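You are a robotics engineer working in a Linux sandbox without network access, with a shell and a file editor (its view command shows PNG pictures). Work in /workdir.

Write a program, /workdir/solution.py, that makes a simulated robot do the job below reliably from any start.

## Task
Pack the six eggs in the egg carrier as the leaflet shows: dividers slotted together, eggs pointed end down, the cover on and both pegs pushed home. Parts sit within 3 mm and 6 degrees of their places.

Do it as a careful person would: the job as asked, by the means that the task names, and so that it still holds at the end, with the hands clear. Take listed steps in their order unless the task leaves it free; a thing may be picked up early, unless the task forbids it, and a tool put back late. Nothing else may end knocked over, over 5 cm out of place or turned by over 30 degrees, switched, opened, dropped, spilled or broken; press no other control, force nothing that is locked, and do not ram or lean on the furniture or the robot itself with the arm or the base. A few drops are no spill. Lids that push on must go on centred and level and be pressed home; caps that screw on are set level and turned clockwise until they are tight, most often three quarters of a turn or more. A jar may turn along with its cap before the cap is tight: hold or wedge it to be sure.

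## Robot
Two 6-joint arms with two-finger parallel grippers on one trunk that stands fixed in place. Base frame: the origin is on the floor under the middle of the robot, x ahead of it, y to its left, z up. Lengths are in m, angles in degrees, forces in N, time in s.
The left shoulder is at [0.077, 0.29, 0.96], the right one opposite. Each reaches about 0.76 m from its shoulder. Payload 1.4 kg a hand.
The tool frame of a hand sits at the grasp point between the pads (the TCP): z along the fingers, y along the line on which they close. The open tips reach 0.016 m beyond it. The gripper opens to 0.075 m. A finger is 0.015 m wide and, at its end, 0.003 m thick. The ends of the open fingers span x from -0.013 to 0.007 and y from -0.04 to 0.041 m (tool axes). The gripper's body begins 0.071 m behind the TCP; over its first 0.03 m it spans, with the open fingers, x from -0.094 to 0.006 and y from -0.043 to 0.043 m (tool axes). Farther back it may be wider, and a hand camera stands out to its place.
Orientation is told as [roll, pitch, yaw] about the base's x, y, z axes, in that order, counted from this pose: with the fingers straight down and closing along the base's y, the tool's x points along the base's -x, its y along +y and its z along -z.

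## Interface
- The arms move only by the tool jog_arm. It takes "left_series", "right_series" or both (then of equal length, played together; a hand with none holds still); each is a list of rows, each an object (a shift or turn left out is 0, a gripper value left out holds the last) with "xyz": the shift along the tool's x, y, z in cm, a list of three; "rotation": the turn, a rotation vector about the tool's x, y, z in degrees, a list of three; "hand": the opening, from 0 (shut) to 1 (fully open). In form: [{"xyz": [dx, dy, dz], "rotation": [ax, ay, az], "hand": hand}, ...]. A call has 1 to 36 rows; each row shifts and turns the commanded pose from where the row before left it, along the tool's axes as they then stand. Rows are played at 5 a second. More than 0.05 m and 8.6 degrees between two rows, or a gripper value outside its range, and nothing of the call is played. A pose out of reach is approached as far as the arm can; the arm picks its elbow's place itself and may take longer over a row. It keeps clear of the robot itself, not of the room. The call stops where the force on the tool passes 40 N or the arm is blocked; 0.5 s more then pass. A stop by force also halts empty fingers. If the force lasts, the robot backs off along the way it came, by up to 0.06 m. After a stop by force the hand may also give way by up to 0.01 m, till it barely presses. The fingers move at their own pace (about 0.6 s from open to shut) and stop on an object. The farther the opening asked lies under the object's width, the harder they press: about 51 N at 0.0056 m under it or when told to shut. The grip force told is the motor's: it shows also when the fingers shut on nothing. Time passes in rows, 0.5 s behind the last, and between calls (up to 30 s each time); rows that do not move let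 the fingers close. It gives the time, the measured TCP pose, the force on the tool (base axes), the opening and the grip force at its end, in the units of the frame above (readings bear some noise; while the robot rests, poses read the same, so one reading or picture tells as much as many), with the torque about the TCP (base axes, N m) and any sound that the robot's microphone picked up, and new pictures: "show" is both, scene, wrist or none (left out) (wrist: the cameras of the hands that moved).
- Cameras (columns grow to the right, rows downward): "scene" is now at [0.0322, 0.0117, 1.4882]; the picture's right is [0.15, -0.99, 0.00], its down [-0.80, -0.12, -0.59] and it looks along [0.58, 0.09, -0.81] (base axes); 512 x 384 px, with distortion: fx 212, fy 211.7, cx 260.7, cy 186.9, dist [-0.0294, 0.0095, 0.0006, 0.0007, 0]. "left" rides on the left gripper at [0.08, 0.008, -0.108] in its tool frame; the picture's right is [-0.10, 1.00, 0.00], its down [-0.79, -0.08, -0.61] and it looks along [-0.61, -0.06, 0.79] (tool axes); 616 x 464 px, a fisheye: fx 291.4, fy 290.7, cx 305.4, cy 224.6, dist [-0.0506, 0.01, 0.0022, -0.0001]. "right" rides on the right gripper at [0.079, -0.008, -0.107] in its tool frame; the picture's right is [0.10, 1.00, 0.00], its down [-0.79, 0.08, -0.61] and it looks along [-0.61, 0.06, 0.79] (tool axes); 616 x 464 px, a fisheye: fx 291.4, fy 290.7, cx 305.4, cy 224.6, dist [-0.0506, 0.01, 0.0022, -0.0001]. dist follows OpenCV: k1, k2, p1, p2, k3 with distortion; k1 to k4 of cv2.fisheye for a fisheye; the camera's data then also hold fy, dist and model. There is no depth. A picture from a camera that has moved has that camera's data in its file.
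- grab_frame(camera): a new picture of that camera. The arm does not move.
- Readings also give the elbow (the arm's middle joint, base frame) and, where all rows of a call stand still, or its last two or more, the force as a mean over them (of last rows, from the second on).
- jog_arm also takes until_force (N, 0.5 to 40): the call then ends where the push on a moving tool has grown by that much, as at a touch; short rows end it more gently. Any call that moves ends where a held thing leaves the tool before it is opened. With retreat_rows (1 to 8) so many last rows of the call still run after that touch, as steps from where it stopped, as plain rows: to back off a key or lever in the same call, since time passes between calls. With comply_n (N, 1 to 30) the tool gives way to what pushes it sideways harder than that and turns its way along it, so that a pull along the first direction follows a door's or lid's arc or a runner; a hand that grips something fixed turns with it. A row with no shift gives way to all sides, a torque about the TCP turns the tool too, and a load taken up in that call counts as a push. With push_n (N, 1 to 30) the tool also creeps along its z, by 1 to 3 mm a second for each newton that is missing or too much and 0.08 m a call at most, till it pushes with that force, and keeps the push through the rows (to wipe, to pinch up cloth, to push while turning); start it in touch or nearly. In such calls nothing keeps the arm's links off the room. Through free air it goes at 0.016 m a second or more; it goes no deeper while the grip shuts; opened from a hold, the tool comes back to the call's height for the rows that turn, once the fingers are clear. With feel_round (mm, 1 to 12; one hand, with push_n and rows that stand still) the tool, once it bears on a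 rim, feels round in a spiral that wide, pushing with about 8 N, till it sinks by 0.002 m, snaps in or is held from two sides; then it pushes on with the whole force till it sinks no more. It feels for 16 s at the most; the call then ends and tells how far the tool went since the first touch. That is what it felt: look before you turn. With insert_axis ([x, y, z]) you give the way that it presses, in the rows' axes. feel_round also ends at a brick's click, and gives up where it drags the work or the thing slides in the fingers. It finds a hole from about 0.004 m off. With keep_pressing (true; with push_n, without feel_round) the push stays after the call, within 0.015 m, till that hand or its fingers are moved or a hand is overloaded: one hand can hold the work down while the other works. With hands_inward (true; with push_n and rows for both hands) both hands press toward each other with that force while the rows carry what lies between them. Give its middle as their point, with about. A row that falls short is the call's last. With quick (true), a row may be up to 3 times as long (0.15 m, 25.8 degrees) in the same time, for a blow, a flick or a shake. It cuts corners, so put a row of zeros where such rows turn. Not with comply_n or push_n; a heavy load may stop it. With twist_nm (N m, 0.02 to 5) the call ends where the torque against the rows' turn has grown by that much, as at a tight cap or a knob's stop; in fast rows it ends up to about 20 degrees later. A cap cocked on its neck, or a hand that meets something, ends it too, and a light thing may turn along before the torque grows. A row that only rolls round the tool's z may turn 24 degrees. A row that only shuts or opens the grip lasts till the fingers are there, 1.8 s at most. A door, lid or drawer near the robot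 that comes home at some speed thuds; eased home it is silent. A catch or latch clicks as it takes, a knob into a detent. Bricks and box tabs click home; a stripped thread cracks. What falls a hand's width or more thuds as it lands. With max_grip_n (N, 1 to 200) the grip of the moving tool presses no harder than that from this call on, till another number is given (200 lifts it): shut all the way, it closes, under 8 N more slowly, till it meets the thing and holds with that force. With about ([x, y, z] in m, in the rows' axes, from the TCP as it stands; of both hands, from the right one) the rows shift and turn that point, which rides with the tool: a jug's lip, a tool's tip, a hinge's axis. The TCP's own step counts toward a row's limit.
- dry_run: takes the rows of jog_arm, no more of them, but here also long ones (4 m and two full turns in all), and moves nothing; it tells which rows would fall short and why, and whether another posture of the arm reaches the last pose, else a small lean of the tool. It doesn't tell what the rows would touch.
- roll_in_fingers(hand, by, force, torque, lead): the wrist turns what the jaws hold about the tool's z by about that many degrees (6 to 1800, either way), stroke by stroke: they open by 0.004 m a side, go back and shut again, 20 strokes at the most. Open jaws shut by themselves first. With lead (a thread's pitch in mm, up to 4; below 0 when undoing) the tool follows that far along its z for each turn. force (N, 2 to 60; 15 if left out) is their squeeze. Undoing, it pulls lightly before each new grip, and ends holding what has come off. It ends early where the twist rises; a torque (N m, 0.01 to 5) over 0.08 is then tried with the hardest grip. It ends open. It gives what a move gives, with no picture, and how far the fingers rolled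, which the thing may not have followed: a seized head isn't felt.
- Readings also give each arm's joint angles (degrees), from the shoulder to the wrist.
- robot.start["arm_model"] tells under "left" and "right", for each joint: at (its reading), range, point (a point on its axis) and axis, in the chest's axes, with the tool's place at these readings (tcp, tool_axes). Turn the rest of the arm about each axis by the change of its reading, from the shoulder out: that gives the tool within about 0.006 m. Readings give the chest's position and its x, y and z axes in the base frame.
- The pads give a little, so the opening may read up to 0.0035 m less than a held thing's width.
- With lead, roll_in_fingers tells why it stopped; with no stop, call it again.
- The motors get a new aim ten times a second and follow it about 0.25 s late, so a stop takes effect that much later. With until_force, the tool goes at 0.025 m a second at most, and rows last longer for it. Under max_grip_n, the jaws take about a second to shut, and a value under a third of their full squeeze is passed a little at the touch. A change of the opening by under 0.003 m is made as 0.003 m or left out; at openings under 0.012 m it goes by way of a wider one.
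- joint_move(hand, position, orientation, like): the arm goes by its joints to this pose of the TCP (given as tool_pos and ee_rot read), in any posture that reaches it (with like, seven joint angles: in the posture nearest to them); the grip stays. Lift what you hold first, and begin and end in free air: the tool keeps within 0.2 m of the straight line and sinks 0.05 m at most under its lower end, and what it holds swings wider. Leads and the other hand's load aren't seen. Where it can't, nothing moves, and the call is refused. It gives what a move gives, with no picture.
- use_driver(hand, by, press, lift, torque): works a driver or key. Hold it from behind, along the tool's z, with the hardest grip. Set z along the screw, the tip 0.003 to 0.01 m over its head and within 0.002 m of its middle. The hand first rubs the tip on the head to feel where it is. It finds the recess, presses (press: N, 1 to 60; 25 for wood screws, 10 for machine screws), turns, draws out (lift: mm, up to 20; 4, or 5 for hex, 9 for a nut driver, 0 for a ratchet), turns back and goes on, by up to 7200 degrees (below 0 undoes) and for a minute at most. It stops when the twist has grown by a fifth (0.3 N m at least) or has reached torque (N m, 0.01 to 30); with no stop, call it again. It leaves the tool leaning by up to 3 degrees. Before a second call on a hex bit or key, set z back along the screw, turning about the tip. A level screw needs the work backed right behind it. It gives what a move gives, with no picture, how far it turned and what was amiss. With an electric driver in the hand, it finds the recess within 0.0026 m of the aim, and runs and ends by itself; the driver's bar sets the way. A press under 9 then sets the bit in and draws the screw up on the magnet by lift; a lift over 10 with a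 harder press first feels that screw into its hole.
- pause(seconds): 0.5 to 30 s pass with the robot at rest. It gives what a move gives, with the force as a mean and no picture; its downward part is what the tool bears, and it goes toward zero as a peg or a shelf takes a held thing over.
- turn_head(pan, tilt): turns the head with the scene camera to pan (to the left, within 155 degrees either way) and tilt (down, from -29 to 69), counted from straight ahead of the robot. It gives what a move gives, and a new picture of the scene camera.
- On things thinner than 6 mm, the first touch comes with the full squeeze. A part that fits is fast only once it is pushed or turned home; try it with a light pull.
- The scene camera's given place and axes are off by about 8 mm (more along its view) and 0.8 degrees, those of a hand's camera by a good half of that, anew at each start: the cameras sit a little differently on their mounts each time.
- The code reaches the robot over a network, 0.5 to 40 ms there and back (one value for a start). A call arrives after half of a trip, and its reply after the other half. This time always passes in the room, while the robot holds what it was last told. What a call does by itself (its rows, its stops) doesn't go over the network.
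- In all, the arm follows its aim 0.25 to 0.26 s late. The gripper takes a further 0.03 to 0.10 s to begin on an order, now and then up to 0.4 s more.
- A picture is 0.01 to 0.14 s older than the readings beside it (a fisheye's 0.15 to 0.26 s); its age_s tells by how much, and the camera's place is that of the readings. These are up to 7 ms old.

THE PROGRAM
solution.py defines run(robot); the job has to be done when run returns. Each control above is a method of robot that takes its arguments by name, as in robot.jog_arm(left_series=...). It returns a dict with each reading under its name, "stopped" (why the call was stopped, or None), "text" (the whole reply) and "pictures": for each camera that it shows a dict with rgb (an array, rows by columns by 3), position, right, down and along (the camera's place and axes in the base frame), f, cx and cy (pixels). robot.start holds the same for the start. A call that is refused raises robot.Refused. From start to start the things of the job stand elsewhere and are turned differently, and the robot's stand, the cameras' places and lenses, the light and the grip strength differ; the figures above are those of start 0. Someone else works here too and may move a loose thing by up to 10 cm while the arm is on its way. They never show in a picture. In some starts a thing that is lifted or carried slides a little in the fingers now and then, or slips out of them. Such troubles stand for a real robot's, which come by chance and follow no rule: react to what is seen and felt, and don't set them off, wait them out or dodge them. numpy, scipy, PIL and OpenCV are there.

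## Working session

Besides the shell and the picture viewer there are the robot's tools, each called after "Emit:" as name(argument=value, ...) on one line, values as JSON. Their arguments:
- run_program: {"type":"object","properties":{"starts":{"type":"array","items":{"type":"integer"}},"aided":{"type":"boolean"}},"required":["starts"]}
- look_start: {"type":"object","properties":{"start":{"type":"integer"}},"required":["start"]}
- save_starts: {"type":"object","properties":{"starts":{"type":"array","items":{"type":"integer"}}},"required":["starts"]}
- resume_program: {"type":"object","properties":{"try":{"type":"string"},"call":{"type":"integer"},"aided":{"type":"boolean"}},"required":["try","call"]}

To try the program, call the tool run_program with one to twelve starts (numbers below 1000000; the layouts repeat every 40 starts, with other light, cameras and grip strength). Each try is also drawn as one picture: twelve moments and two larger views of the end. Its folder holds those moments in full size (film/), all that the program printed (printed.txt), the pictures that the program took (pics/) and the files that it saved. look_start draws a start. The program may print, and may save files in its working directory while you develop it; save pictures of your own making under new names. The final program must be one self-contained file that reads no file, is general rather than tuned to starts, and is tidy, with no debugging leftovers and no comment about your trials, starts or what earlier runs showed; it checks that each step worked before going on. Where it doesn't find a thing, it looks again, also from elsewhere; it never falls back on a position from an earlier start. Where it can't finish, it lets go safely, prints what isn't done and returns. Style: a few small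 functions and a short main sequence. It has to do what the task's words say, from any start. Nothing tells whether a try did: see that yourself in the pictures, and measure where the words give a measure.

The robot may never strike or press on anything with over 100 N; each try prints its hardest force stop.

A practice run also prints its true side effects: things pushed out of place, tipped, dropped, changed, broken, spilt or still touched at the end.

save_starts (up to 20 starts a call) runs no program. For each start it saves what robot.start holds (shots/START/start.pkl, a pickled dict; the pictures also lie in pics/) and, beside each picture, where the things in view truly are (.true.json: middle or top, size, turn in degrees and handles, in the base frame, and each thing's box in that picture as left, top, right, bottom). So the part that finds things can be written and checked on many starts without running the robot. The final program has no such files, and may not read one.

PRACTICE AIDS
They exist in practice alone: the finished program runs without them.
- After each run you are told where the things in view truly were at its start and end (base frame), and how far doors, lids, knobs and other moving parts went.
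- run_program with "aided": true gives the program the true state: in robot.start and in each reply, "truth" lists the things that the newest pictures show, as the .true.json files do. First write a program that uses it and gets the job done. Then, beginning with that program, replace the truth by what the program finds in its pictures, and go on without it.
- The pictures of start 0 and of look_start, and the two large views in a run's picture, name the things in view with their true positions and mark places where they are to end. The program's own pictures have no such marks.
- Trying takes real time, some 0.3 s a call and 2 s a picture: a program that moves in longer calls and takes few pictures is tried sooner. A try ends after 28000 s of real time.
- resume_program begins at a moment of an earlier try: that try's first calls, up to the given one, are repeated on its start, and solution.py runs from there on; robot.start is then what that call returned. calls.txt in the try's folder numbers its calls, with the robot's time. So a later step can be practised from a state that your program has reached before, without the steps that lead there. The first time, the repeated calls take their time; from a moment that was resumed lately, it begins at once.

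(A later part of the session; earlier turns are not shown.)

```bash
cd /workdir; cat src/80_steps.py src/90_main.py
```

```text
# ---------------------------------------------------------------- the steps of the job

def drag_plans(cell):
    """Ways for the carrier (as poses, with a cost) to a free place between the tray and the cover, lying crosswise."""
    carrier, (tray_x, tray_y, _) = cell.carrier, cell.tray.middle
    start = np.r_[carrier.pose[:2, 3], heading(carrier.pose)]
    outline = carrier.shape.points[carrier.shape.points[:, 2] < 45][::6] + (0, 0, 5)
    ticks, plans = np.linspace(0, 1, 25)[:, None], []
    for dx, dy, yaw in product((0, 25), (0, 25, 50), (-115, -90, -65, 65, 90, 115)):
        way = np.array([max(tray_x - 35, 330) + dx, max(tray_y + 240, 0) + dy, yaw]) - start
        way[2] = (way[2] + 180) % 360 - 180
        for pace in ((1, 1, 1), (0.5, 0.5, 2.5), (2, 0.4, 2), (0.4, 2, 2), (2, 2, 0.5))[:5 * (abs(way[2]) < 110)]:
            poses = flat(*(start + way * ticks ** np.array(pace)).T)
            gaps = cell.distance(apply(poses, outline), [carrier, *cell.riders(carrier)]).min(1)
            cost = 60 / max(gaps[3:].min() - 4, 0.01) + (dx + dy) / 15 + abs(abs(yaw) - 90) / 8 + abs(way[2]) / 60
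            plans.append((cost + 0.2 * (pace != (1, 1, 1)), poses))
    return sorted(plans, key=lambda plan: plan[0])[:12]


def plan_drag(cell):
    """The best arm, grasp of a post, the post's width in that grasp and way for the carrier."""
    best = (1000, None)
    for (cost, poses), arm, end, yaw in product(drag_plans(cell), cell.free_arms(), (98, -98), range(0, 360, 90)):
        for pitch in (0, 15, 28, 40):
            grasp, width = grips((end, 0, 92), aimed(yaw, pitch)), 10 if yaw % 180 else 28
            total = cost + pitch / 20 + arm.strain(np.r_[poses, shift(z=55.0) @ poses[[0, -1]]] @ grasp).max()
            if total < best[0]:
                best = total, (arm, grasp, width, poses)
    if best[1] is None:
        raise Failed("the carrier cannot be brought within reach")
    return best[1]


def bring_carrier(cell):
    """Slides the carrier by a post to where both hands reach all of it."""
    arm, grasp, width, poses = plan_drag(cell)
    if norm(between(poses[0], poses[-1]) * (1, 1, 1, 0, 0, 2)) < 30:
        return
    take(cell, arm, cell.carrier, grasp, (width - 4, width + 2), 40, width + 26)
    height = shift(z=cell.carrier.pose[2, 3] - TABLE)
    for pose in poses[2::2]:
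        arm.slide(height @ pose @ inv(cell.carrier.local), step=12, tries=0, most=20)
    withdraw(arm, width + 26)
    cell.carrier.pose = level(cell.carrier.pose)
    see(cell, *cell.look(arm), cell.carrier, 16)


def either_way(seat):
    return seat @ turn("z", np.array([0.0, 180.0]))


def plan_divider(cell, divider, seat):
    """The grasp in the rack, the divider's pose in the hand once it is out, and its seat.

    Far dividers are only reached with the hand rolled, which makes them lean in their slot as far as that allows.
    """
    arm, asides = cell.left, (0,) if divider.shape is LONG else (14, -14)
    yaw, pitch, roll, aside = options((0, 180), (0, 10, 20), range(-26, 27, 2), asides)
    lean = np.clip(roll, -SLOT_PLAY, SLOT_PLAY)
    leaning = turn("z", yaw) @ turn("x", lean) @ grips((aside, 0, 22), aimed(0, pitch, roll - lean))
    upright = turn("z", yaw) @ grips((aside, 0, 22), aimed(0, pitch))
    costs = arm.strain(divider.pose @ leaning) + arm.strain(raised(divider.pose @ leaning, 30.0))
    costs = costs + np.abs(roll) + pitch / 10 + [
        cell.cost(arm, cell.carrier.pose @ flip @ upright, 14, [divider], 60) for flip in either_way(seat)]
    flip, best = np.unravel_index(costs.argmin(), costs.shape)
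    return cheapest([(costs.min(), leaning[best], inv(upright[best]), either_way(seat)[flip])], divider)


MODE = 'slide', 15
def draw_divider(cell, arm, divider, grasp, in_hand):
    """Takes a divider out of the rack. One that the rolled hand wedges in its slot is slid out lengthwise."""
    roll = np.degrees(np.arcsin(abs(grasp[1, 2])))
    take(cell, arm, divider, grasp, (0.8, 5.8), MODE[1] if roll > 3 else 30, 20 + roll / 3)
    divider.local = in_hand
    if roll > SLOT_PLAY and MODE[0] == 'slide':
        slot = cell.rack.pose[:3, 0] * np.sign(cell.rack.pose[:3, 0] @ (arm.root - divider.middle))
        arm.play([shift(*slot * far) @ arm.pose for far in range(6, 130, 6)])
    arm.play([raised(arm.pose, lift) for lift in range(4, 45, 4)])
    arm.shut(40)


def fit_divider(cell):
    """Takes the next divider from the rack and slots it into the carrier."""
    slot, divider = next((slot, divider) for slot, divider in enumerate(cell.dividers) if not divider.seated)
    arm, (grasp, in_hand, seat) = cell.left, plan_divider(cell, divider, DIVIDER_SEATS[slot])
    if not arm.held:
        draw_divider(cell, arm, divider, grasp, in_hand)
    if divider.shape is LONG:
        across = np.sign(np.sin(2 * np.radians(heading(cell.carrier.pose) - bearing(cell.right, cell.carrier.middle))))
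        way = [shift(z=z) @ turn("z", across * swing) for z, swing in ((45, 35), (29, 15), (29, 0), (-1.5, 0))]
    else:
        way = [shift(x, 0, z) @ turn("y", tilt)
               for x, z, tilt in ((-2.5, 36, 6), (-2.5, 25.5, 6), (0.7, 25.5, 6), (0.5, 17, 0), (0, -1.5, 0))]
    put(cell, arm, seat, way, 14, cell.right)
    approve(divider, seat)


def plan_egg(cell, arm, egg, cup):
    plans, seats = [], cup @ turn("z", np.arange(0, 360, 7.5))
    yaw = bearing(arm, egg.middle) - heading(egg.pose) + np.arange(-90, 91, 15)
    for pitch in (12, 22, 30, 37, 43):
        grasps = grips((0, 0, 31), aimed(yaw, pitch)) @ shift(-1.5, 0, -3.0)
        costs = picking_cost(cell, arm, egg, grasps, 60)
        plans.append(choose(cell, arm, egg, grasps[[costs.argmin()]], seats, (60, 45), pitch / 15))
    return min(plans, key=lambda plan: plan[0])


def pack_egg(cell):
    """Stands an egg in the farthest empty cup as it stood before, pointed end down."""
    cup = max(cell.vacant("egg", EGG_SEATS), key=lambda cup: norm((cell.carrier.pose @ cup)[:3, 3] - cell.right.root))
    eggs = {arm: arm.held or min(cell.loose("egg"), key=lambda egg: norm(egg.middle - arm.root) + norm(egg.middle - cell.carrier.middle))
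            for arm in [arm for arm in cell.arms if arm.held] or cell.arms}
    arm, grasp, seat = cheapest([plan_egg(cell, arm, egg, cup) for arm, egg in eggs.items()], cell.loose("egg")[0])
    if not arm.held:
        take(cell, arm, eggs[arm], grasp, (38, 46), 12, 60)
        arm.slide(shift(z=20.0) @ arm.pose, step=7, tries=0)
    put(cell, arm, seat, shift(z=np.array([42, 12, 0.0])), 47)
    approve(eggs[arm], seat)


def plan_cover(cell):
    yaw, pitch = options((0, 180), (0, 10, 20, -10))
    grasps, seats = grips((0, 0, 46), aimed(yaw, pitch)), either_way(COVER_SEAT)
    return cheapest([choose(cell, cell.left, cell.cover, grasps, seats, (40, 35), np.abs(pitch) / 10)], cell.cover)


def fit_cover(cell):
    """Lowers the cover over the posts."""
    arm, grasp, seat = plan_cover(cell)
    if not arm.held:
        take(cell, arm, cell.cover, grasp, (12, 18), 45, 40)
        arm.slide(shift(z=25.0) @ arm.pose, tries=0)
    put(cell, arm, seat, shift(z=np.array([66, 40, 33, 22, -1.0])), 35, cell.right)
    approve(cell.cover, seat)
    cell.carrier.shape = closed_shape(cell.cover.local)
    cell.things = [thing for thing in cell.things if thing.bearer is not cell.carrier]


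def peg_grasps(askew, pitches):
    """Grasps of a peg's head, across it or lengthwise above the shank, and a penalty for each."""
    side, askew, pitch = options((0, 90, 180, 270), askew, pitches)
    lengthwise = side % 180 > 0
    height = 3.5 + 5.5 * lengthwise + 10 * np.sin(np.radians(pitch)) + 7.6 * np.cos(np.radians(pitch))
    grasps = grips((-17 + lengthwise, 0, height), aimed(side + askew, pitch))
    return grasps, 2 * lengthwise + np.abs(askew) / 4 + (pitch / 20) ** 2


def plan_entry(cell, peg, entry):
    grasps, penalty = peg_grasps((0,), (0, 12, 22))
    arms = [peg.bearer] if peg.bearer in cell.arms else cell.arms
    return min((choose(cell, arm, peg, grasps, entry[None], (34, 24), penalty) for arm in arms), key=lambda plan: plan[0])


def plan_relay(cell, peg, entry):
    """A way to lay the peg on the cover such that one of the hands can put it in from there."""
    x, y, yaw = options((-50, 50), (-42, 42), range(0, 360, 30))
    seats = shift(x, y, 78.0) @ turn("z", yaw)
    grasps, penalty = peg_grasps((0, -14, 14, -28, 28), (0, 12, 22, 32, 42, 51))
    later = np.array([[plan_entry(cell, peg.copy(cell.carrier.pose @ seat @ inv(peg.pose)), entry)[0]] for seat in seats])
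    arms = [peg.bearer] if peg.bearer in cell.arms else cell.arms
    return min((choose(cell, arm, peg, grasps, seats, (38, 26), penalty + later) for arm in arms), key=lambda plan: plan[0])


def enter_peg(cell, peg, entry):
    """Puts a peg's tip through a post. One that lies awkwardly is first laid on the cover and taken anew."""
    for relay in (True, False)[int(plan_entry(cell, peg, entry)[0] < 20):]:
        plan = plan_relay if relay else plan_entry
        arm, grasp, seat = cheapest([plan(cell, peg, entry)], peg)
        if not arm.held:
            take(cell, arm, peg, grasp, (10, 20), 25, 36)
            arm.slide(raised(arm.pose, 25.0), step=7, tries=0)
            arm, _, seat = cheapest([plan(cell, peg, entry)], peg)
        way = [(0, 14), (0, 0.5)] if relay else [(-24, 12), (-22, 0.5), (-10, 0.3), (0, 0)]
        put(cell, arm, seat, [shift(x, 0, z) for x, z in way], arm.width + 8)


def plan_pinch(cell, peg, home):
    yaw, pitch = options((90, 270), (0, 10, 20, 30))
    height = 14 + 10 * np.sin(np.radians(pitch)) + 7.6 * np.cos(np.radians(pitch))
    pinches = home @ grips((-15, 0, height), aimed(yaw, pitch))
    costs = np.array([cell.cost(arm, cell.carrier.pose @ pinches, 74, [peg], 45) + pitch / 10 for arm in cell.arms])
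    arm, best = np.unravel_index(costs.argmin(), costs.shape)
    return cheapest([(costs.min(), cell.arms[arm], pinches[best])], peg)


def push_peg_home(cell, peg, home):
    """Squeezes the peg's head against its post, so that the carrier is not pushed about."""
    arm, pinch = plan_pinch(cell, peg, home)
    for _ in range(3):
        approach(cell, arm, cell.carrier, pinch, 75)
        arm.shut(60)
        span = arm.width
        withdraw(arm, span + 20)
        if 24 < span < 29.5:
            peg.local = home
            return inspect(cell, arm, peg, None, 8)
        pinch = shift(z=2.0 if span > 24 else -2.0) @ pinch
    raise Lost(peg)


def fit_peg(cell):
    """Puts the next peg into the post that suits it best, and pushes it home."""
    peg = min(cell.loose("peg"), key=lambda peg: (peg.bearer is None, norm(peg.middle - cell.right.root)))
    seats = cell.vacant("peg", PEG_SEATS)
    begun = [seat for seat in seats if norm(between(cell.carrier.pose @ seat @ shift(-9.0), peg.pose) * (1, 1, 1, 0.5, 0.5, 0.5)) < 14]
    seat = begun[0] if begun else min(seats, key=lambda seat: plan_entry(cell, peg, seat @ shift(-15.0))[0])
    if peg.bearer in cell.arms or not begun:
        enter_peg(cell, peg, seat @ shift(-15.0))
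    push_peg_home(cell, peg, seat)
    approve(peg, seat)


# ---------------------------------------------------------------- the job

STEPS = [("finding the parts", survey), ("bringing the carrier near", bring_carrier),
         *[(f"divider {n} of 3", fit_divider) for n in (1, 2, 3)], *[(f"egg {n} of 6", pack_egg) for n in range(1, 7)],
         ("the cover", fit_cover), *[(f"peg {n} of 2", fit_peg) for n in (1, 2)]]


def recover(cell, trouble):
    """Lifts the hands clear and finds out anew where things are."""
    lost = trouble.thing if isinstance(trouble, Lost) else None
    for arm in cell.arms:
        if arm.has_dropped() or arm.held is cell.carrier:
            lost = arm.held
            withdraw(arm, arm.span + 12)
        elif arm.pose[2, 3] < TABLE + 130:
            arm.relax()
            arm.slide(raised(arm.pose, 40.0), step=7, tries=0)
    if lost and lost.bearer not in cell.arms:
        refind(cell, lost)
    if lost is cell.carrier:
        bring_carrier(cell)


def complete(cell, step):
    """Does a step; after trouble it looks again and takes the step up from where things then are."""
    trouble = None
    for _ in range(5):
        try:
            if trouble:
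                recover(cell, trouble)
            return step(cell)
        except Failed as new:
            trouble = new
    raise trouble
```

```bash
cd /workdir; cat src/30_vision.py
```

```text
# ---------------------------------------------------------------- vision

class View:
    """A picture of a hand's camera, with the arm's readings at that moment."""

    def __init__(self, arm, picture, other=None):
        self.arm, self.joints, self.width = arm, arm.joints, arm.width
        self.rgb = cv2.GaussianBlur(picture["rgb"].astype(np.float32), (0, 0), 0.7)
        self.focal, self.centre = np.array([picture["f"], picture["fy"]]), np.array([picture["cx"], picture["cy"]])
        self.lens, self.other = picture["dist"], other and (other, other.joints, other.width)
        self.refresh()

    def refresh(self):
        """Takes up the arm's present calibration, and masks the grippers out."""
        self.pose, self.maps = self.arm.tool_at(self.joints) @ self.arm.mount, {}
        free = np.zeros(self.rgb.shape[:2], np.uint8)
        cv2.circle(free, tuple(self.centre.astype(int).tolist()), 292, 1, -1)
        free[345:] = 0
        for arm, joints, width in filter(None, [(self.arm, self.joints, self.width), self.other]):
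            for part in fingers(width) + ([] if arm is self.arm else HOUSINGS):
                points = apply(arm.tool_at(joints), part)
                if apply(inv(self.pose), points)[:, 2].min() > 5:
                    cv2.fillConvexPoly(free, cv2.convexHull(self.project(points).round().astype(np.int32)), 0)
        self.free = cv2.erode(free, np.ones((7, 7), np.uint8), borderValue=0)

    @property
    def eye(self):
        return self.pose[:3, 3]

    def project(self, points):
        local = (points - self.eye) @ self.pose[:3, :3]
        off = np.hypot(local[..., 0], local[..., 1]) + 1e-9
        angle = np.minimum(np.arctan2(off, local[..., 2]), 1.6)
        bent = angle * np.polyval([*self.lens[::-1], 1.0], angle ** 2)
        return self.centre + self.focal * local[..., :2] * (bent / off)[..., None]

    @staticmethod
    def at(image, pixels):
        """Nearest pixel values; the image may be a stack whose layer is the third coordinate."""
        u = np.clip(pixels[..., 0] + 0.5, 0, image.shape[-1] - 1).astype(int)
        v = np.clip(pixels[..., 1] + 0.5, 0, image.shape[-2] - 1).astype(int)
        return image[v, u] if image.ndim == 2 else image[pixels[..., 2].astype(int), v, u]

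    def colour(self, name):
        """How well each pixel matches a colour, from 0 to 1."""
        if name not in self.maps:
            mean, spread = COLOURS[name]
            off = (tint(cv2.blur(self.rgb, (2, 2))) - tint(self.arm.white) - mean) / spread
            self.maps[name] = np.exp(-0.5 * (off ** 2).sum(2) ** 2 / 4).astype(np.float32) * self.free
        return self.maps[name]

    def nearness(self):
        """For each of twelve directions, how near each pixel is to an edge that runs that way."""
        if "edges" not in self.maps:
            gx, gy = (cv2.Sobel(self.rgb / self.arm.white, cv2.CV_32F, i, 1 - i) / 8 for i in (1, 0))
            xx, xy, yy = (gx * gx).sum(2), (gx * gy).sum(2), (gy * gy).sum(2)
            angle, size = np.arctan2(2 * xy, xx - yy) / 2, np.sqrt((xx + yy + np.hypot(xx - yy, 2 * xy)) / 2)
            parts = [(2000 * size * f(angle)).astype(np.int16) for f in (np.cos, np.sin)]
            edges = (cv2.Canny(*parts, 45, 80, L2gradient=True) > 0) & (self.free > 0)
            layers = [~(edges & (np.abs(np.sin(angle - k * np.pi / 12)) < 0.3)) for k in range(12)]
            distance = np.array([cv2.distanceTransform(m.astype(np.uint8), cv2.DIST_L2, 3) for m in layers])
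            self.maps["edges"] = 1 / (1 + np.minimum(distance, 50) ** 2 / 5)
        return self.maps["edges"]

    def normals(self, points, directions):
        run = self.project(points + 0.1 * directions) - self.project(points)
        return run[:, ::-1] * (-1, 1) / (norm(run, axis=1, keepdims=True) + 1e-9)

    def find_edges(self, pixels, normals, window, dark_to_light=False):
        """The distance along each normal to the likeliest edge within the window; nan where there is none."""
        steps = np.arange(-window - 1, window + 1.01, 0.5)
        grid = pixels[:, None] + steps[:, None] * normals[:, None]
        sideways = (normals[:, ::-1] * (-1, 1))[:, None]
        profile = sum(cv2.remap(self.rgb, (grid + k * sideways).astype(np.float32), None, cv2.INTER_LINEAR)
                      for k in (-1.2, 0, 1.2)) / (3 * self.arm.white)
        rise = profile[:, 2:] - profile[:, :-2]
        slope = rise.mean(2) if dark_to_light else norm(rise, axis=2)
        strength = slope / (profile[:, 2:] + profile[:, :-2]).mean(2) if dark_to_light else np.minimum(slope, 0.2)
        peak = (slope[:, 1:-1] >= slope[:, 2:]) & (slope[:, 1:-1] > slope[:, :-2])
        merit = peak * strength[:, 1:-1] * np.exp(-(steps[2:-2] / window) ** 2 * (0.5 if dark_to_light else 1))
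        rows, best = np.arange(len(pixels)), merit.argmax(1) + 1
        before, top, after = slope[rows, best - 1], slope[rows, best], slope[rows, best + 1]
        offset = steps[best + 1] + 0.25 * (before - after) / np.minimum(before - 2 * top + after, -1e-6)
        return np.where((merit.max(1) > 0) & (strength[rows, best] > 0.035), offset, np.nan)

    def share(self, thing):
        """How much of a thing lies in the picture and is not behind a gripper."""
        return self.at(self.free, self.project(apply(thing.pose, thing.shape.points))).mean()

    def outline(self, thing, others=(), masked=True):
        """The points on a thing's edges that this view can see, and the edges' directions."""
        points, directions = thing.shape.edges(apply(inv(thing.pose), self.eye[None])[0])
        points, directions = apply(thing.pose, points), directions @ thing.pose[:3, :3].T
        seen = self.at(self.free, self.project(points)) > 0 if masked else np.ones(len(points), bool)
        for body in ([] if thing.shape is EGG else [thing]) + [o for o in others if o is not thing.original]:
            seen[seen] = ~body.hides(points[seen], self.eye)
        return points[seen], directions[seen]

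    def match(self, thing, moves, others=()):
        """A quick score for a thing's edges and colour after each of many small moves."""
        points, directions = self.outline(thing, others, masked=False)
        if len(points) < 8:
            return np.zeros(len(moves))
        some = np.linspace(0, len(points) - 1, min(len(points), 130)).astype(int)
        points, normals = points[some], self.normals(points[some], directions[some])
        layer = np.round(np.arctan2(normals[:, 1], normals[:, 0]) * 12 / np.pi) % 12
        pixels = self.project(apply(moves, points))
        free = self.at(self.free, pixels)
        near = self.at(self.nearness(), np.dstack([pixels, np.broadcast_to(layer, free.shape)])) * free
        inside = self.project(apply(moves, 0.7 * points[::4] + 0.3 * thing.middle))
        colour = self.at(self.colour(thing.shape.colour), inside)
        return (near.sum(1) + 2 * colour.sum(1)) / (free.sum(1) + 0.25 * len(points))

    def agreement(self, thing, others=()):
        """How much of a thing's outline and colour this view shows where it should be, from 0 to 1."""
        points, directions = self.outline(thing, others)
        if len(points) < 15:
            return 0.0
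        hits = np.abs(self.find_edges(self.project(points), self.normals(points, directions), 2)) < 1.1
        inside = self.project(0.7 * points + 0.3 * thing.middle)
        colour = self.at(self.colour(thing.shape.colour), inside).sum() / (self.at(self.free, inside).sum() + 3)
        return hits.sum() / (len(points) + 5) * min(1.0, 0.3 + 1.4 * colour)


def tint(rgb):
    red, green, blue = np.moveaxis(np.log(rgb + 8), -1, 0)
    return np.stack([red - green, green - blue, green], -1)


def fit(views, freedom, others=()):
    """Moves things and views till the things' edges match the pictures.

    freedom maps each of them that may move to a frame, and to how far it may shift and turn in that frame.
    """
    bodies = list(freedom)
    starts = [body.pose for body in bodies]
    stiffness = np.concatenate([freedom[body][1] for body in bodies]) ** -2.0
    moves = np.zeros(6 * len(bodies))
    for window in (5, 4, 3, 3, 2, 2):
        slopes, offsets = [np.zeros((0, len(moves)))], [np.zeros(0)]
        for view, thing in product(views, [body for body in bodies if isinstance(body, Thing)]):
            points, directions = view.outline(thing, others)
            if len(points) == 0:
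                continue
            pixels, normals = view.project(points), view.normals(points, directions)
            offset = view.find_edges(pixels, normals, window)
            pull = np.stack([((view.project(points + 0.1 * e) - pixels) * normals).sum(1) * 10 for e in np.eye(3)], 1)
            slope = np.zeros((len(points), len(bodies), 6))
            for body, sign in ((thing, 1), (view, -1)):
                if body in freedom:
                    frame = freedom[body][0]
                    lever, force = apply(inv(frame), points), sign * pull @ frame[:3, :3]
                    slope[:, bodies.index(body)] = np.c_[force, np.radians(np.cross(lever, force))]
            slopes.append(slope.reshape(len(points), -1)[np.isfinite(offset)])
            offsets.append(offset[np.isfinite(offset)])
        slope, offset, step = np.concatenate(slopes), np.concatenate(offsets), np.zeros(len(moves))
        for scale in (window, window / 2, window / 4, window / 4):
            weighted = slope.T * 0.7 / (1 + ((offset - slope @ step) / scale) ** 2)
            step = np.linalg.solve(weighted @ slope + np.diag(stiffness), weighted @ offset - stiffness * moves)
        moves += step
        for body, start, move in zip(bodies, starts, moves.reshape(-1, 6)):
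            frame = freedom[body][0]
            body.pose = frame @ to_pose(move) @ inv(frame) @ start


def search(view, thing, frame, reach, angle, others=()):
    """The likeliest poses of a thing that is shifted by up to reach and turned by up to angle in the frame's plane."""
    step = max(2.2 * norm(thing.middle - view.eye) / view.focal[0], reach / 16)
    grid = np.mgrid[-reach:reach + step / 2:step, -reach:reach + step / 2:step].reshape(2, -1).T
    moves = shift(*(grid[norm(grid, axis=1) <= reach + step] @ frame[:3, :2].T).T)
    count = int(np.radians(angle) * thing.shape.radius / step / 1.3 + 0.5)
    found = []
    for turned in np.linspace(-angle, angle, 2 * count + 1) if count else [0.0]:
        trial = thing.copy(frame @ turn("z", turned) @ inv(frame))
        score = view.match(trial, moves, others) * (1 - 0.03 * norm(moves[:, :3, 3], axis=1) / reach)
        found.append((score.max(), moves[score.argmax()] @ trial.pose))
    scores = np.array([0] + [score for score, _ in found] + [0])
    peaks = [found[i] for i in np.flatnonzero((scores[1:-1] >= scores[:-2]) & (scores[1:-1] > scores[2:]))]
    return [pose for _, pose in sorted(peaks, key=lambda peak: -peak[0])[:3]]


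def shake(view, thing, slack, others=()):
    """Improves a rough pose by trying many small changes of its distance, place and tilt."""
    random = np.random.default_rng(0)
    for scale in (1, 1, 0.7, 0.5, 0.3):
        ray = (thing.middle - view.eye) / norm(thing.middle - view.eye)
        draws = random.normal(size=(1500, 7)) * scale * (np.arange(1500) > 0)[:, None]
        moves = shift(*(thing.middle + 3 * draws[:, :3] + 1.5 * slack[0] * draws[:, 6:] * ray).T)
        moves[:, :3, :3] = Rotation.from_rotvec(0.8 * slack[1] * draws[:, 3:6], degrees=True).as_matrix()
        moves = moves @ shift(*-thing.middle)
        thing.pose = moves[view.match(thing, moves, others).argmax()] @ thing.pose


def locate(view, thing, reach, angle, others=(), slack=(1.5, 0.4), frame=None):
    """Sets a thing's pose to where the view shows it, and returns how well that agrees.

    It is sought in the frame's plane (its own, if none is given), which it may leave by the slack (mm, degrees).
    """
    start = thing.pose
    best = (0.0, start)
    angle = min(angle, thing.shape.symmetry / 2) if frame is None else angle
    spread = np.array([4, 4, slack[0], slack[1], slack[1], 4 if angle else slack[1]])
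    for pose in search(view, thing, start if frame is None else frame, reach, angle, others):
        thing.pose = pose
        if slack[1] > 1.5:
            shake(view, thing, slack, others)
        fit([view], {thing: (thing.pose if frame is None else frame, spread)}, others)
        best = max(best, (view.agreement(thing, others), thing.pose), key=lambda option: option[0])
        if best[0] > 0.9:
            break
    thing.pose = best[1]
    return best[0]


def spots(views, shape, size):
    """Places on the table that stand out by a shape's colour over about that size, the best first."""
    x, y = np.mgrid[100:860:3.0, -680:760:3.0]
    places = np.stack([x, y, np.full_like(x, TABLE + shape.middle[2])], -1)
    total, weight = 0, 0.05
    for view in views:
        pixels, nearness = view.project(places), (300 / norm(places - view.eye, axis=-1)) ** 2
        total = total + view.at(view.colour(shape.colour), pixels) * nearness
        weight = weight + view.at(view.free, pixels) * nearness
    score, around = (cv2.GaussianBlur(total / weight, (0, 0), size / k) for k in (12, 4))
    score = (score - around) * ((x > 180) & (x < 800 - shape.radius) & (np.abs(y - 40) < 640))
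    peaks = (score == cv2.dilate(score, np.ones((int(size / 4) * 2 + 1,) * 2))) & (score > 0.07)
    return places[peaks][np.argsort(-score[peaks])][:, :2]


# ---------------------------------------------------------------- calibration

NEAR_BODY = np.array([0.0, 11.0, 94.0, 74.0, 0.0, 0.0])
OFFSET_SPREAD = np.array([0.7, 0.7, 1.2, 2.5, 2.0, 2.5] * 2 + [2.5] * 6)


def measure_table_colour(views):
    """The colour of the table top: the commonest among the lighter half of what lies on it."""
    x, y = np.mgrid[300:560:5.0, -400:500:5.0]
    samples = []
    for view in views:
        pixels = view.project(np.stack([x, y, np.full_like(x, TABLE)], -1))
        u, v = pixels[view.at(view.free, pixels) > 0].round().astype(int).T
        samples.append(view.rgb[v, u])
    samples = np.concatenate(samples)
    samples = samples[samples[:, 2] > np.percentile(samples[:, 2], 45)]
    return np.median(samples, 0).astype(np.float32)


def fit_mount(arm, views):
    """Finds how the camera sits on the hand from the fingers' outlines."""
    nominal, spread, move = arm.mount, np.array([4.4, 2.5, 4.7, 0.4, 0.4, 0.4]), np.zeros(6)

    def project(view, move, points):
        view.pose = shift(*move[:3]) @ nominal @ to_pose(np.r_[0, 0, 0, move[3:]])
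        return view.project(points)

    for window in (24, 20, 14, 10, 7, 5, 4, 3, 2, 2):
        matches = []
        for view, sign in product(views, (1, -1)):
            tip = [(6.2, 0.8, 15.6), (6.2, 2.2, 15.6)]
            lines = [(FINGER_FRONT, (0, sign, 0)), (tip, (0, 0, 1)), (FINGER_REAR, (0, -sign, 0))]
            for line, outward in lines[:3 if view.width > 35 else 2]:
                points, directions = along(finger(line, view.width, sign), 0.4 if line is tip else 2)
                pixels, normals = project(view, move, points), view.normals(points, directions)
                normals *= np.sign(((view.project(points + 0.1 * np.array(outward)) - pixels) * normals).sum(1))[:, None]
                offset = view.find_edges(pixels, normals, window, dark_to_light=True)
                good = np.isfinite(offset)
                matches.append((view, points[good], (pixels + offset[:, None] * normals)[good], normals[good]))

        def misfit(move):
            errors = np.concatenate([((project(v, move, p) - seen) * n).sum(1) for v, p, seen, n in matches])
            return np.r_[np.sign(errors) * np.sqrt(np.log1p((4 * errors / window) ** 2)) / 2, move / spread]

        move = least_squares(misfit, move, max_nfev=8).x
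    arm.mount = shift(*move[:3]) @ nominal @ to_pose(np.r_[0, 0, 0, move[3:]])


def fit_offsets(arms, things, sightings):
    """Finds the arms' offsets and roots and the things' poses from (view, thing, its pose as that camera saw it).

    Returns each sighting's misfit.
    """
    hand, part = np.array([(arms.index(view.arm), things.index(thing)) for view, thing, _ in sightings]).T
    joints, nominal = np.array([view.joints for view, _, _ in sightings]), np.array([arm.nominal for arm in arms])
    seen = np.array([view.arm.mount @ pose for view, _, pose in sightings])
    spread = np.repeat([1.3, 0.3], 3) * norm([pose[:3, 3] for _, _, pose in sightings], axis=1)[:, None] / 300

    def unpack(x):
        """A root is shifted so that the tool is read about right when it is near the body."""
        offsets = x[:12].reshape(2, 6)
        moved = between(forward(np.zeros(3), NEAR_BODY), forward(np.zeros(3), NEAR_BODY + offsets))[:, :3]
        return offsets, nominal - moved + x[12:18].reshape(2, 3), flat(*x[18:].reshape(-1, 3).T)

    def misfits(x):
        offsets, roots, poses = unpack(x)
        return between(poses[part], forward(roots[hand].T, joints + offsets[hand]) @ seen) / spread

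    x = guess = np.concatenate([np.zeros(18)] + [(*thing.pose[:2, 3], heading(thing.pose)) for thing in things])
    doubt = np.r_[OFFSET_SPREAD, np.full(3 * len(things), 100)]
    for loss in ("linear", "soft_l1"):
        x = least_squares(lambda x: np.r_[misfits(x).ravel(), (x - guess) / doubt], x, loss=loss, f_scale=2).x
    offsets, roots, poses = unpack(x)
    for i, arm in enumerate(arms):
        arm.offsets, arm.root = offsets[i], roots[i]
    for thing, pose in zip(things, poses):
        thing.pose = pose
    return norm(misfits(x), axis=1)
```

```bash
cd /workdir; cat dev/mk.sh dev/harness.py dev/job.py dev/job_div.py dev/queue.json dev/lg.sh dev/rd.py dev/sub.py dev/dbg.py dev/t7.py dev/ld.py; ls; ls dev tries 2>/dev/null
```

```text
#!/bin/bash
# mk.sh [run ck]: writes the dev wrapper; prints the call to resume from
R=None
if [ -n "$1" ]; then R="'/workdir/runs/$1/ck_$2.pkl'"
python3 - <<P
import pickle
d='/workdir/runs/$1/';n=int([l for l in open(d+'log.txt') if l.rstrip().endswith('CHECKPOINT $2')][0].split()[0])
print('resume call',n+len(open(d+'calls.txt').readlines())-len(pickle.load(open(d+'rec.pkl','rb'))[1]))
P
fi
cat > /workdir/solution.py <<F
import sys;sys.path.insert(0,'/workdir/dev')
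def run(robot):
    import harness,job
    harness.main(robot,job.body,$R)
F
"""Dev harness: runs the real code with logging, overlays and checkpoints."""
import lib,os,pickle,time,traceback,sys
from lib import *
from rec import Recorder
SH={k:getattr(lib,k) for k in('CARRIER','COVER','PEG','TRAY','EGG','LONG','SHORT','DECK','RACK')}
class P(pickle.Pickler):
    def persistent_id(s,o):
        if isinstance(o,Recorder):return 'robot'
        for k,v in SH.items():
            if o is v:return k
class U(pickle.Unpickler):
    robot=None
    def persistent_load(s,k):return s.robot if k=='robot' else SH[k]
R=None;depth=0;IM=[]
def n():return len(R.log)
LOG=None
def log(*a):
    global LOG
    if LOG is None:LOG=open('log.txt','w')
    print('%4d'%n(),'  '*depth,*a,file=LOG,flush=True)
def f3(v):return '['+' '.join('%.1f'%x for x in v)+']'
def note(*a):print(n(),*a)
def checkpoint(cell,name):
    with open(f'ck_{name}.pkl','wb') as f:P(f).dump(cell)
    log('CHECKPOINT',name)
def wrap(name,after=None,before=None,obj=lib):
    fn=getattr(obj,name)
    def w(*a,**k):
        global depth
        st=before(*a,**k) if before else None
        depth+=1
        try:r=fn(*a,**k)
        except Failed as e:
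            depth-=1
            if not hasattr(e,'told'):e.told=1;log('FAILED in',name,':',e);note(STEP[0],'/',name,':',e)
            raise
        depth-=1
        if after:after(st,r,*a,**k)
        return r
    setattr(obj,name,w)
last={};STEP=['']
def instrument():
    loc=lib.locate
    def locate(view,thing,*a,**k):
        r=loc(view,thing,*a,**k);last['score']=r;last['pose']=thing.pose;return r
    lib.locate=locate
    see=lib.see
    def see2(cell,view,thing,*a,**k):
        p=thing.pose
        try:return see(cell,view,thing,*a,**k)
        finally:
            t=thing.copy();t.pose=last['pose']
            log('see',view.arm.side[0],thing.name,'%.2f'%last['score'],'moved',f3(between(p,t.pose)))
            im=draw(view,[t],cell.things,sc=1.0,text='%d %s %.2f'%(n(),thing.name,last['score']))
            os.makedirs('dbg',exist_ok=True);Image.fromarray(im).save('dbg/%04d_%s_%s.jpg'%(n(),view.arm.side[0],thing.name),quality=88)
    lib.see=see2
    wrap('slide',lambda st,r,arm,goal,*a,**k:log('slide',arm.side[0],'%d calls'%(n()-st[0]),'way',f3(between(st[1],goal)[:3]),'err',f3(between(goal,arm.pose)),'lead',f3(arm.lead[:3])),lambda arm,*a,**k:(n(),arm.pose),lib.Arm)
    wrap('shut',lambda st,r,arm,*a,**k:log('shut',arm.side[0],'%.1f'%arm.width),None,lib.Arm)
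    wrap('travel',lambda st,r,cell,arm,goal,*a,**k:log('travel',arm.side[0],f3(goal[:3,3]),'q',arm.joints.round()),None,lib.Cell)
    wrap('inspect',lambda st,r,cell,arm,t,*a,**k:log('=>',t.name,f3((inv(cell.carrier.pose)@t.pose)[:3,3]),'ypr',f3(Rotation.from_matrix((inv(cell.carrier.pose)@t.pose)[:3,:3]).as_euler('ZYX',degrees=True)),*(('grip',f3(t.local[:3,3])) if arm.held else ()),'F',f3(R.log[-3 if R.log[-2][0]=='grab_frame' else -2][2][arm.side+'_force'])))
    for nm in('take','put','refind','approve','push_peg_home','recover','bring_carrier'):
        if hasattr(lib,nm):wrap(nm,None,lambda *a,nm=nm,**k:log(nm.upper(),*[x.name for x in a if isinstance(x,Thing)]))
def main(robot,body,resume=None):
    global R
    R=Recorder(robot);instrument();t=time.process_time()
    try:
        if resume:
            u=U(open(resume,'rb'));u.robot=R;cell=u.load()
            if cell.at>=12:cell.carrier.shape=closed_shape(cell.cover.local)
            cell.rack.shape=RACK;cell.things+=[d for d in cell.dividers if d not in cell.things and cell.at<12]
            if not hasattr(cell,'deck'):cell.deck=Thing('deck',DECK,np.eye(4));cell.things.append(cell.deck)
        else:cell=None
        body(R,cell)
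    except Exception as e:traceback.print_exc(file=LOG);print("EXC",repr(e))
    finally:R.save();print('cpu %.0f'%(time.process_time()-t))
import lib,harness as H
from lib import *
UPTO=5
def body(robot,cell):
    if cell is None:cell=Cell(robot);cell.at=0
    while cell.at<min(len(STEPS),UPTO):
        name,step=STEPS[cell.at];H.log('#####',name);H.STEP[0]=name;lib.complete(cell,step);cell.at+=1
        if cell.at==1:H.log(*[t.name[:3]+H.f3(t.pose[:3,3]) for t in cell.things])
        H.checkpoint(cell,str(cell.at))
    for arm in cell.arms:cell.park(arm)
import lib,harness as H,json
from lib import *
def body(robot,cell):
    Q=json.load(open('/workdir/dev/queue.json'));force,z,roll,aside,ang=Q.pop(0);json.dump(Q,open('/workdir/dev/queue.json','w'))
    d=cell.dividers[2];arm=cell.left;g0,_,_=plan_divider(cell,d,DIVIDER_SEATS[2])
    yaw=0 if g0[0,0]<0 else 180
    g=min((turn('z',yaw)@turn('x',s*8.)@grips((aside,0,z),aimed(0,0,s*(roll-8))) for s in(1,-1)),key=lambda g:arm.strain(d.pose@g))
    print(force,z,roll,aside,ang)
    approach(cell,arm,d,g,26);goal=d.pose@g
    def T(s):
        r=robot.grab_frame(camera='left');t=max((t for t in r['truth'] if 'short' in t['name']),key=lambda t:t['centre'][0]);p=robot.pause(seconds=.5);arm.read(p)
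        print(s,apply(inv(arm.pose),np.array([t['centre']])*1000)[0].round(1),'t',t['tilt'],'y',t['yaw'],'at',np.array(t['centre'])*1000-(0,0,740),'w %.1f g %.0f'%(p['left_width']*1000,p['left_grip_force']),between(goal,arm.pose).round(),arm.lead[:3].round())
    arm.shut(force);T('shut');start=arm.pose
    s=np.sign((g@shift(*PAD))[0,3]);hinge=d.pose@shift(-s*45.)
    for a0,a1 in((0,15),(15,27),(27,ang)):
        W=[hinge@turn('y',-s*a)@inv(hinge)@start for a in np.arange(a0+3,a1+1,3.)];arm.play(W);goal=W[-1];T('a%d %.0f'%(a1,arm.strain(goal)))
    for a in(0,24):
        arm.play([shift(z=lift+a)@W[-1] for lift in range(4,25,4)]);goal=shift(z=24.+a)@W[-1];T('up')
    arm.shut(40);goal=shift(z=80.)@start@turn('x',0.);goal[:3,:3]=aimed(-90. if start[1,0]>0 else 90.,0)[:3,:3];goal[0,3]=540;cell.travel(arm,goal);T('level')
[[10, 22, 20, 30, 39]]#!/bin/bash
# lg.sh run from [to]: the log between two call numbers
awk -v a=$2 -v b=${3:-99999} '$1+0>=a && $1+0<=b && $1 ~ /^[0-9]+$/' /workdir/runs/$1/log.txt | grep -v CHEAPEST | sed 's/  */ /g; s/-0\.0/0/g; s/0\.0/0/g' | cut -c1-140
"""rd.py RUN lo hi side pat: readings and truth per call"""
import pickle,sys,numpy as np
run,lo,hi,side,pat=sys.argv[1],int(sys.argv[2]),int(sys.argv[3]),sys.argv[4],sys.argv[5]
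st,log=pickle.load(open(f'/workdir/runs/{run}/rec.pkl','rb'));prev=None
for i,(n,k,d) in enumerate(log):
    if not lo<=i+1<=hi:continue
    T=' '.join('(%.0f,%.0f,%.0f t%s y%s)'%(*np.array(t['centre'])*1000-(0,0,740),t.get('tilt'),t['yaw']) for t in d.get('truth') or [] if pat in t['name'])
    s=''
    if side+'_width' in d:s='t%.1f p%s w%.1f g%.0f F%s'%(d['time_s'],(np.array(d[side+'_tool_pos'])*1000-(0,0,740)).round(1),d[side+'_width']*1000,d[side+'_grip_force'],d[side+'_force'])
    print(i+1,n[:5],s,T if T!=prev else '');prev=T
def sub(f,a,b):
    f='/workdir/'+f;s=open(f).read();assert s.count(a)==1,(f,a,s.count(a));open(f,'w').write(s.replace(a,b))
def cut(f,a,b,new):
    f='/workdir/'+f;s=open(f).read();i=s.index(a);j=s.index(b,i+1) if b else len(s);open(f,'w').write(s[:i]+new+s[j:])
import sys,glob,os
from PIL import Image
import numpy as np
run,cols=sys.argv[1],int(sys.argv[2]);fs=[]
for a in sys.argv[3:]:
    if '-' in a and a[0].isdigit():
        lo,hi=a.split('-');hi,_,pat=hi.partition(':');fs+=[f for f in sorted(glob.glob(f'/workdir/runs/{run}/dbg/*{pat}*.jpg')) if int(lo)<=int(os.path.basename(f)[:4])<=int(hi)]
    else:fs+=sorted(glob.glob(f'/workdir/runs/{run}/dbg/*{a}*.jpg'))
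ims=[Image.open(f) for f in fs];w,h=ims[0].size
W=Image.new('RGB',(w*cols,h*((len(ims)+cols-1)//cols)))
for i,m in enumerate(ims):W.paste(m,((i%cols)*w,(i//cols)*h))
if W.size[0]>1900:W=W.resize((1900,int(W.size[1]*1900/W.size[0])),Image.LANCZOS)
W.save('/workdir/pics/m.png');print(len(ims))
from t5 import *
st=pickle.load(open('/workdir/shots/0/start.pkl','rb'))
def fake_cell(s):
    cell=Cell(Fake(st));cell.things+=true_things(s);cell.carrier,cell.cover,cell.rack,cell.tray=cell.things[1:5]
    for a,y in((cell.left,420),(cell.right,-320)):a.joints=inverse(a.root,flat(260,y,0,250)@aimed(0,10))[0]
    return cell
if __name__=='__main__':
 for s in range(40):
    cell=fake_cell(s);t=time.time()
    try:arm,g,w,P=plan_drag(cell)
    except Failed as e:print(s,e);continue
    o=CARRIER.points[CARRIER.points[:,2]<45]+(0,0,5);gp=cell.distance(apply(P,o),[cell.carrier]).min(1)
    print(s,len(cell.things),arm.side,w,'pitch %.0f'%np.degrees(np.arccos(-g[2,2])),P[0,:2,3],'%.0f'%heading(P[0]),P[-1,:2,3],'%.0f'%heading(P[-1]),'gap0 %.0f min %.0f'%(gp[0],gp.min()),'strain %.1f'%arm.strain(P@g).max(),'hand %.0f'%cell.gap(arm,P@g,w+26,[cell.carrier]).min(),'%.1fs'%(time.time()-t))
from lib import *
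import harness as H
def load(run,ck):
    u=H.U(open(f'/workdir/runs/{run}/ck_{ck}.pkl','rb'));u.robot=None;return u.load()
def views(run,cell,want=None):
    r=Replay(f'/workdir/runs/{run}');V={};k=len(r.files)-sum(len(d['pictures']) for n,kw,d in r.log)
    for i,(n,kw,d) in enumerate(r.log):
        if 'left_width' in d:cell.left.read(d);cell.right.read(d)
        for c,p in d['pictures'].items():
            if want is None or i+1 in want:
                p=dict(p,rgb=np.array(Image.open(r.files[k]).convert('RGB')));a=getattr(cell,c);V[i+1]=View(a,p,cell.other(a));V[i+1].truth=d.get('truth')
            k+=1
    return V
dev
pics
runs
shots
solution.py
src
start0
tab.py
dev:
__pycache__
a1.py
a2.py
a3.py
a4.py
an1.py
an2.py
an3.py
an4.py
an5.py
an6.py
an7.py
an8.py
an9.py
ba.py
ba2.py
ba3.py
ba4.py
ba5.py
ba6.py
car22.pkl
col.py
col_hyst.py
col_survey.py
dbg.py
deck.py
ex.py
harness.py
job.py
job_div.py
job_grip.py
kin.py
ld.py
lg.sh
lib.py
meas1.py
meas2.py
meas3.py
meas4.py
meas5.py
meas6.py
mk.sh
mont.py
o27.pkl
pg.py
pg2.py
plot.py
queue.json
rd.py
rec.py
rect.py
sub.py
sysid.py
sysid2.py
t1.py
t2.py
t3.py
t4.py
t5.py
t6.py
t7.py
t8.py
t9.py
tr.py
truth.py
vis.py
```

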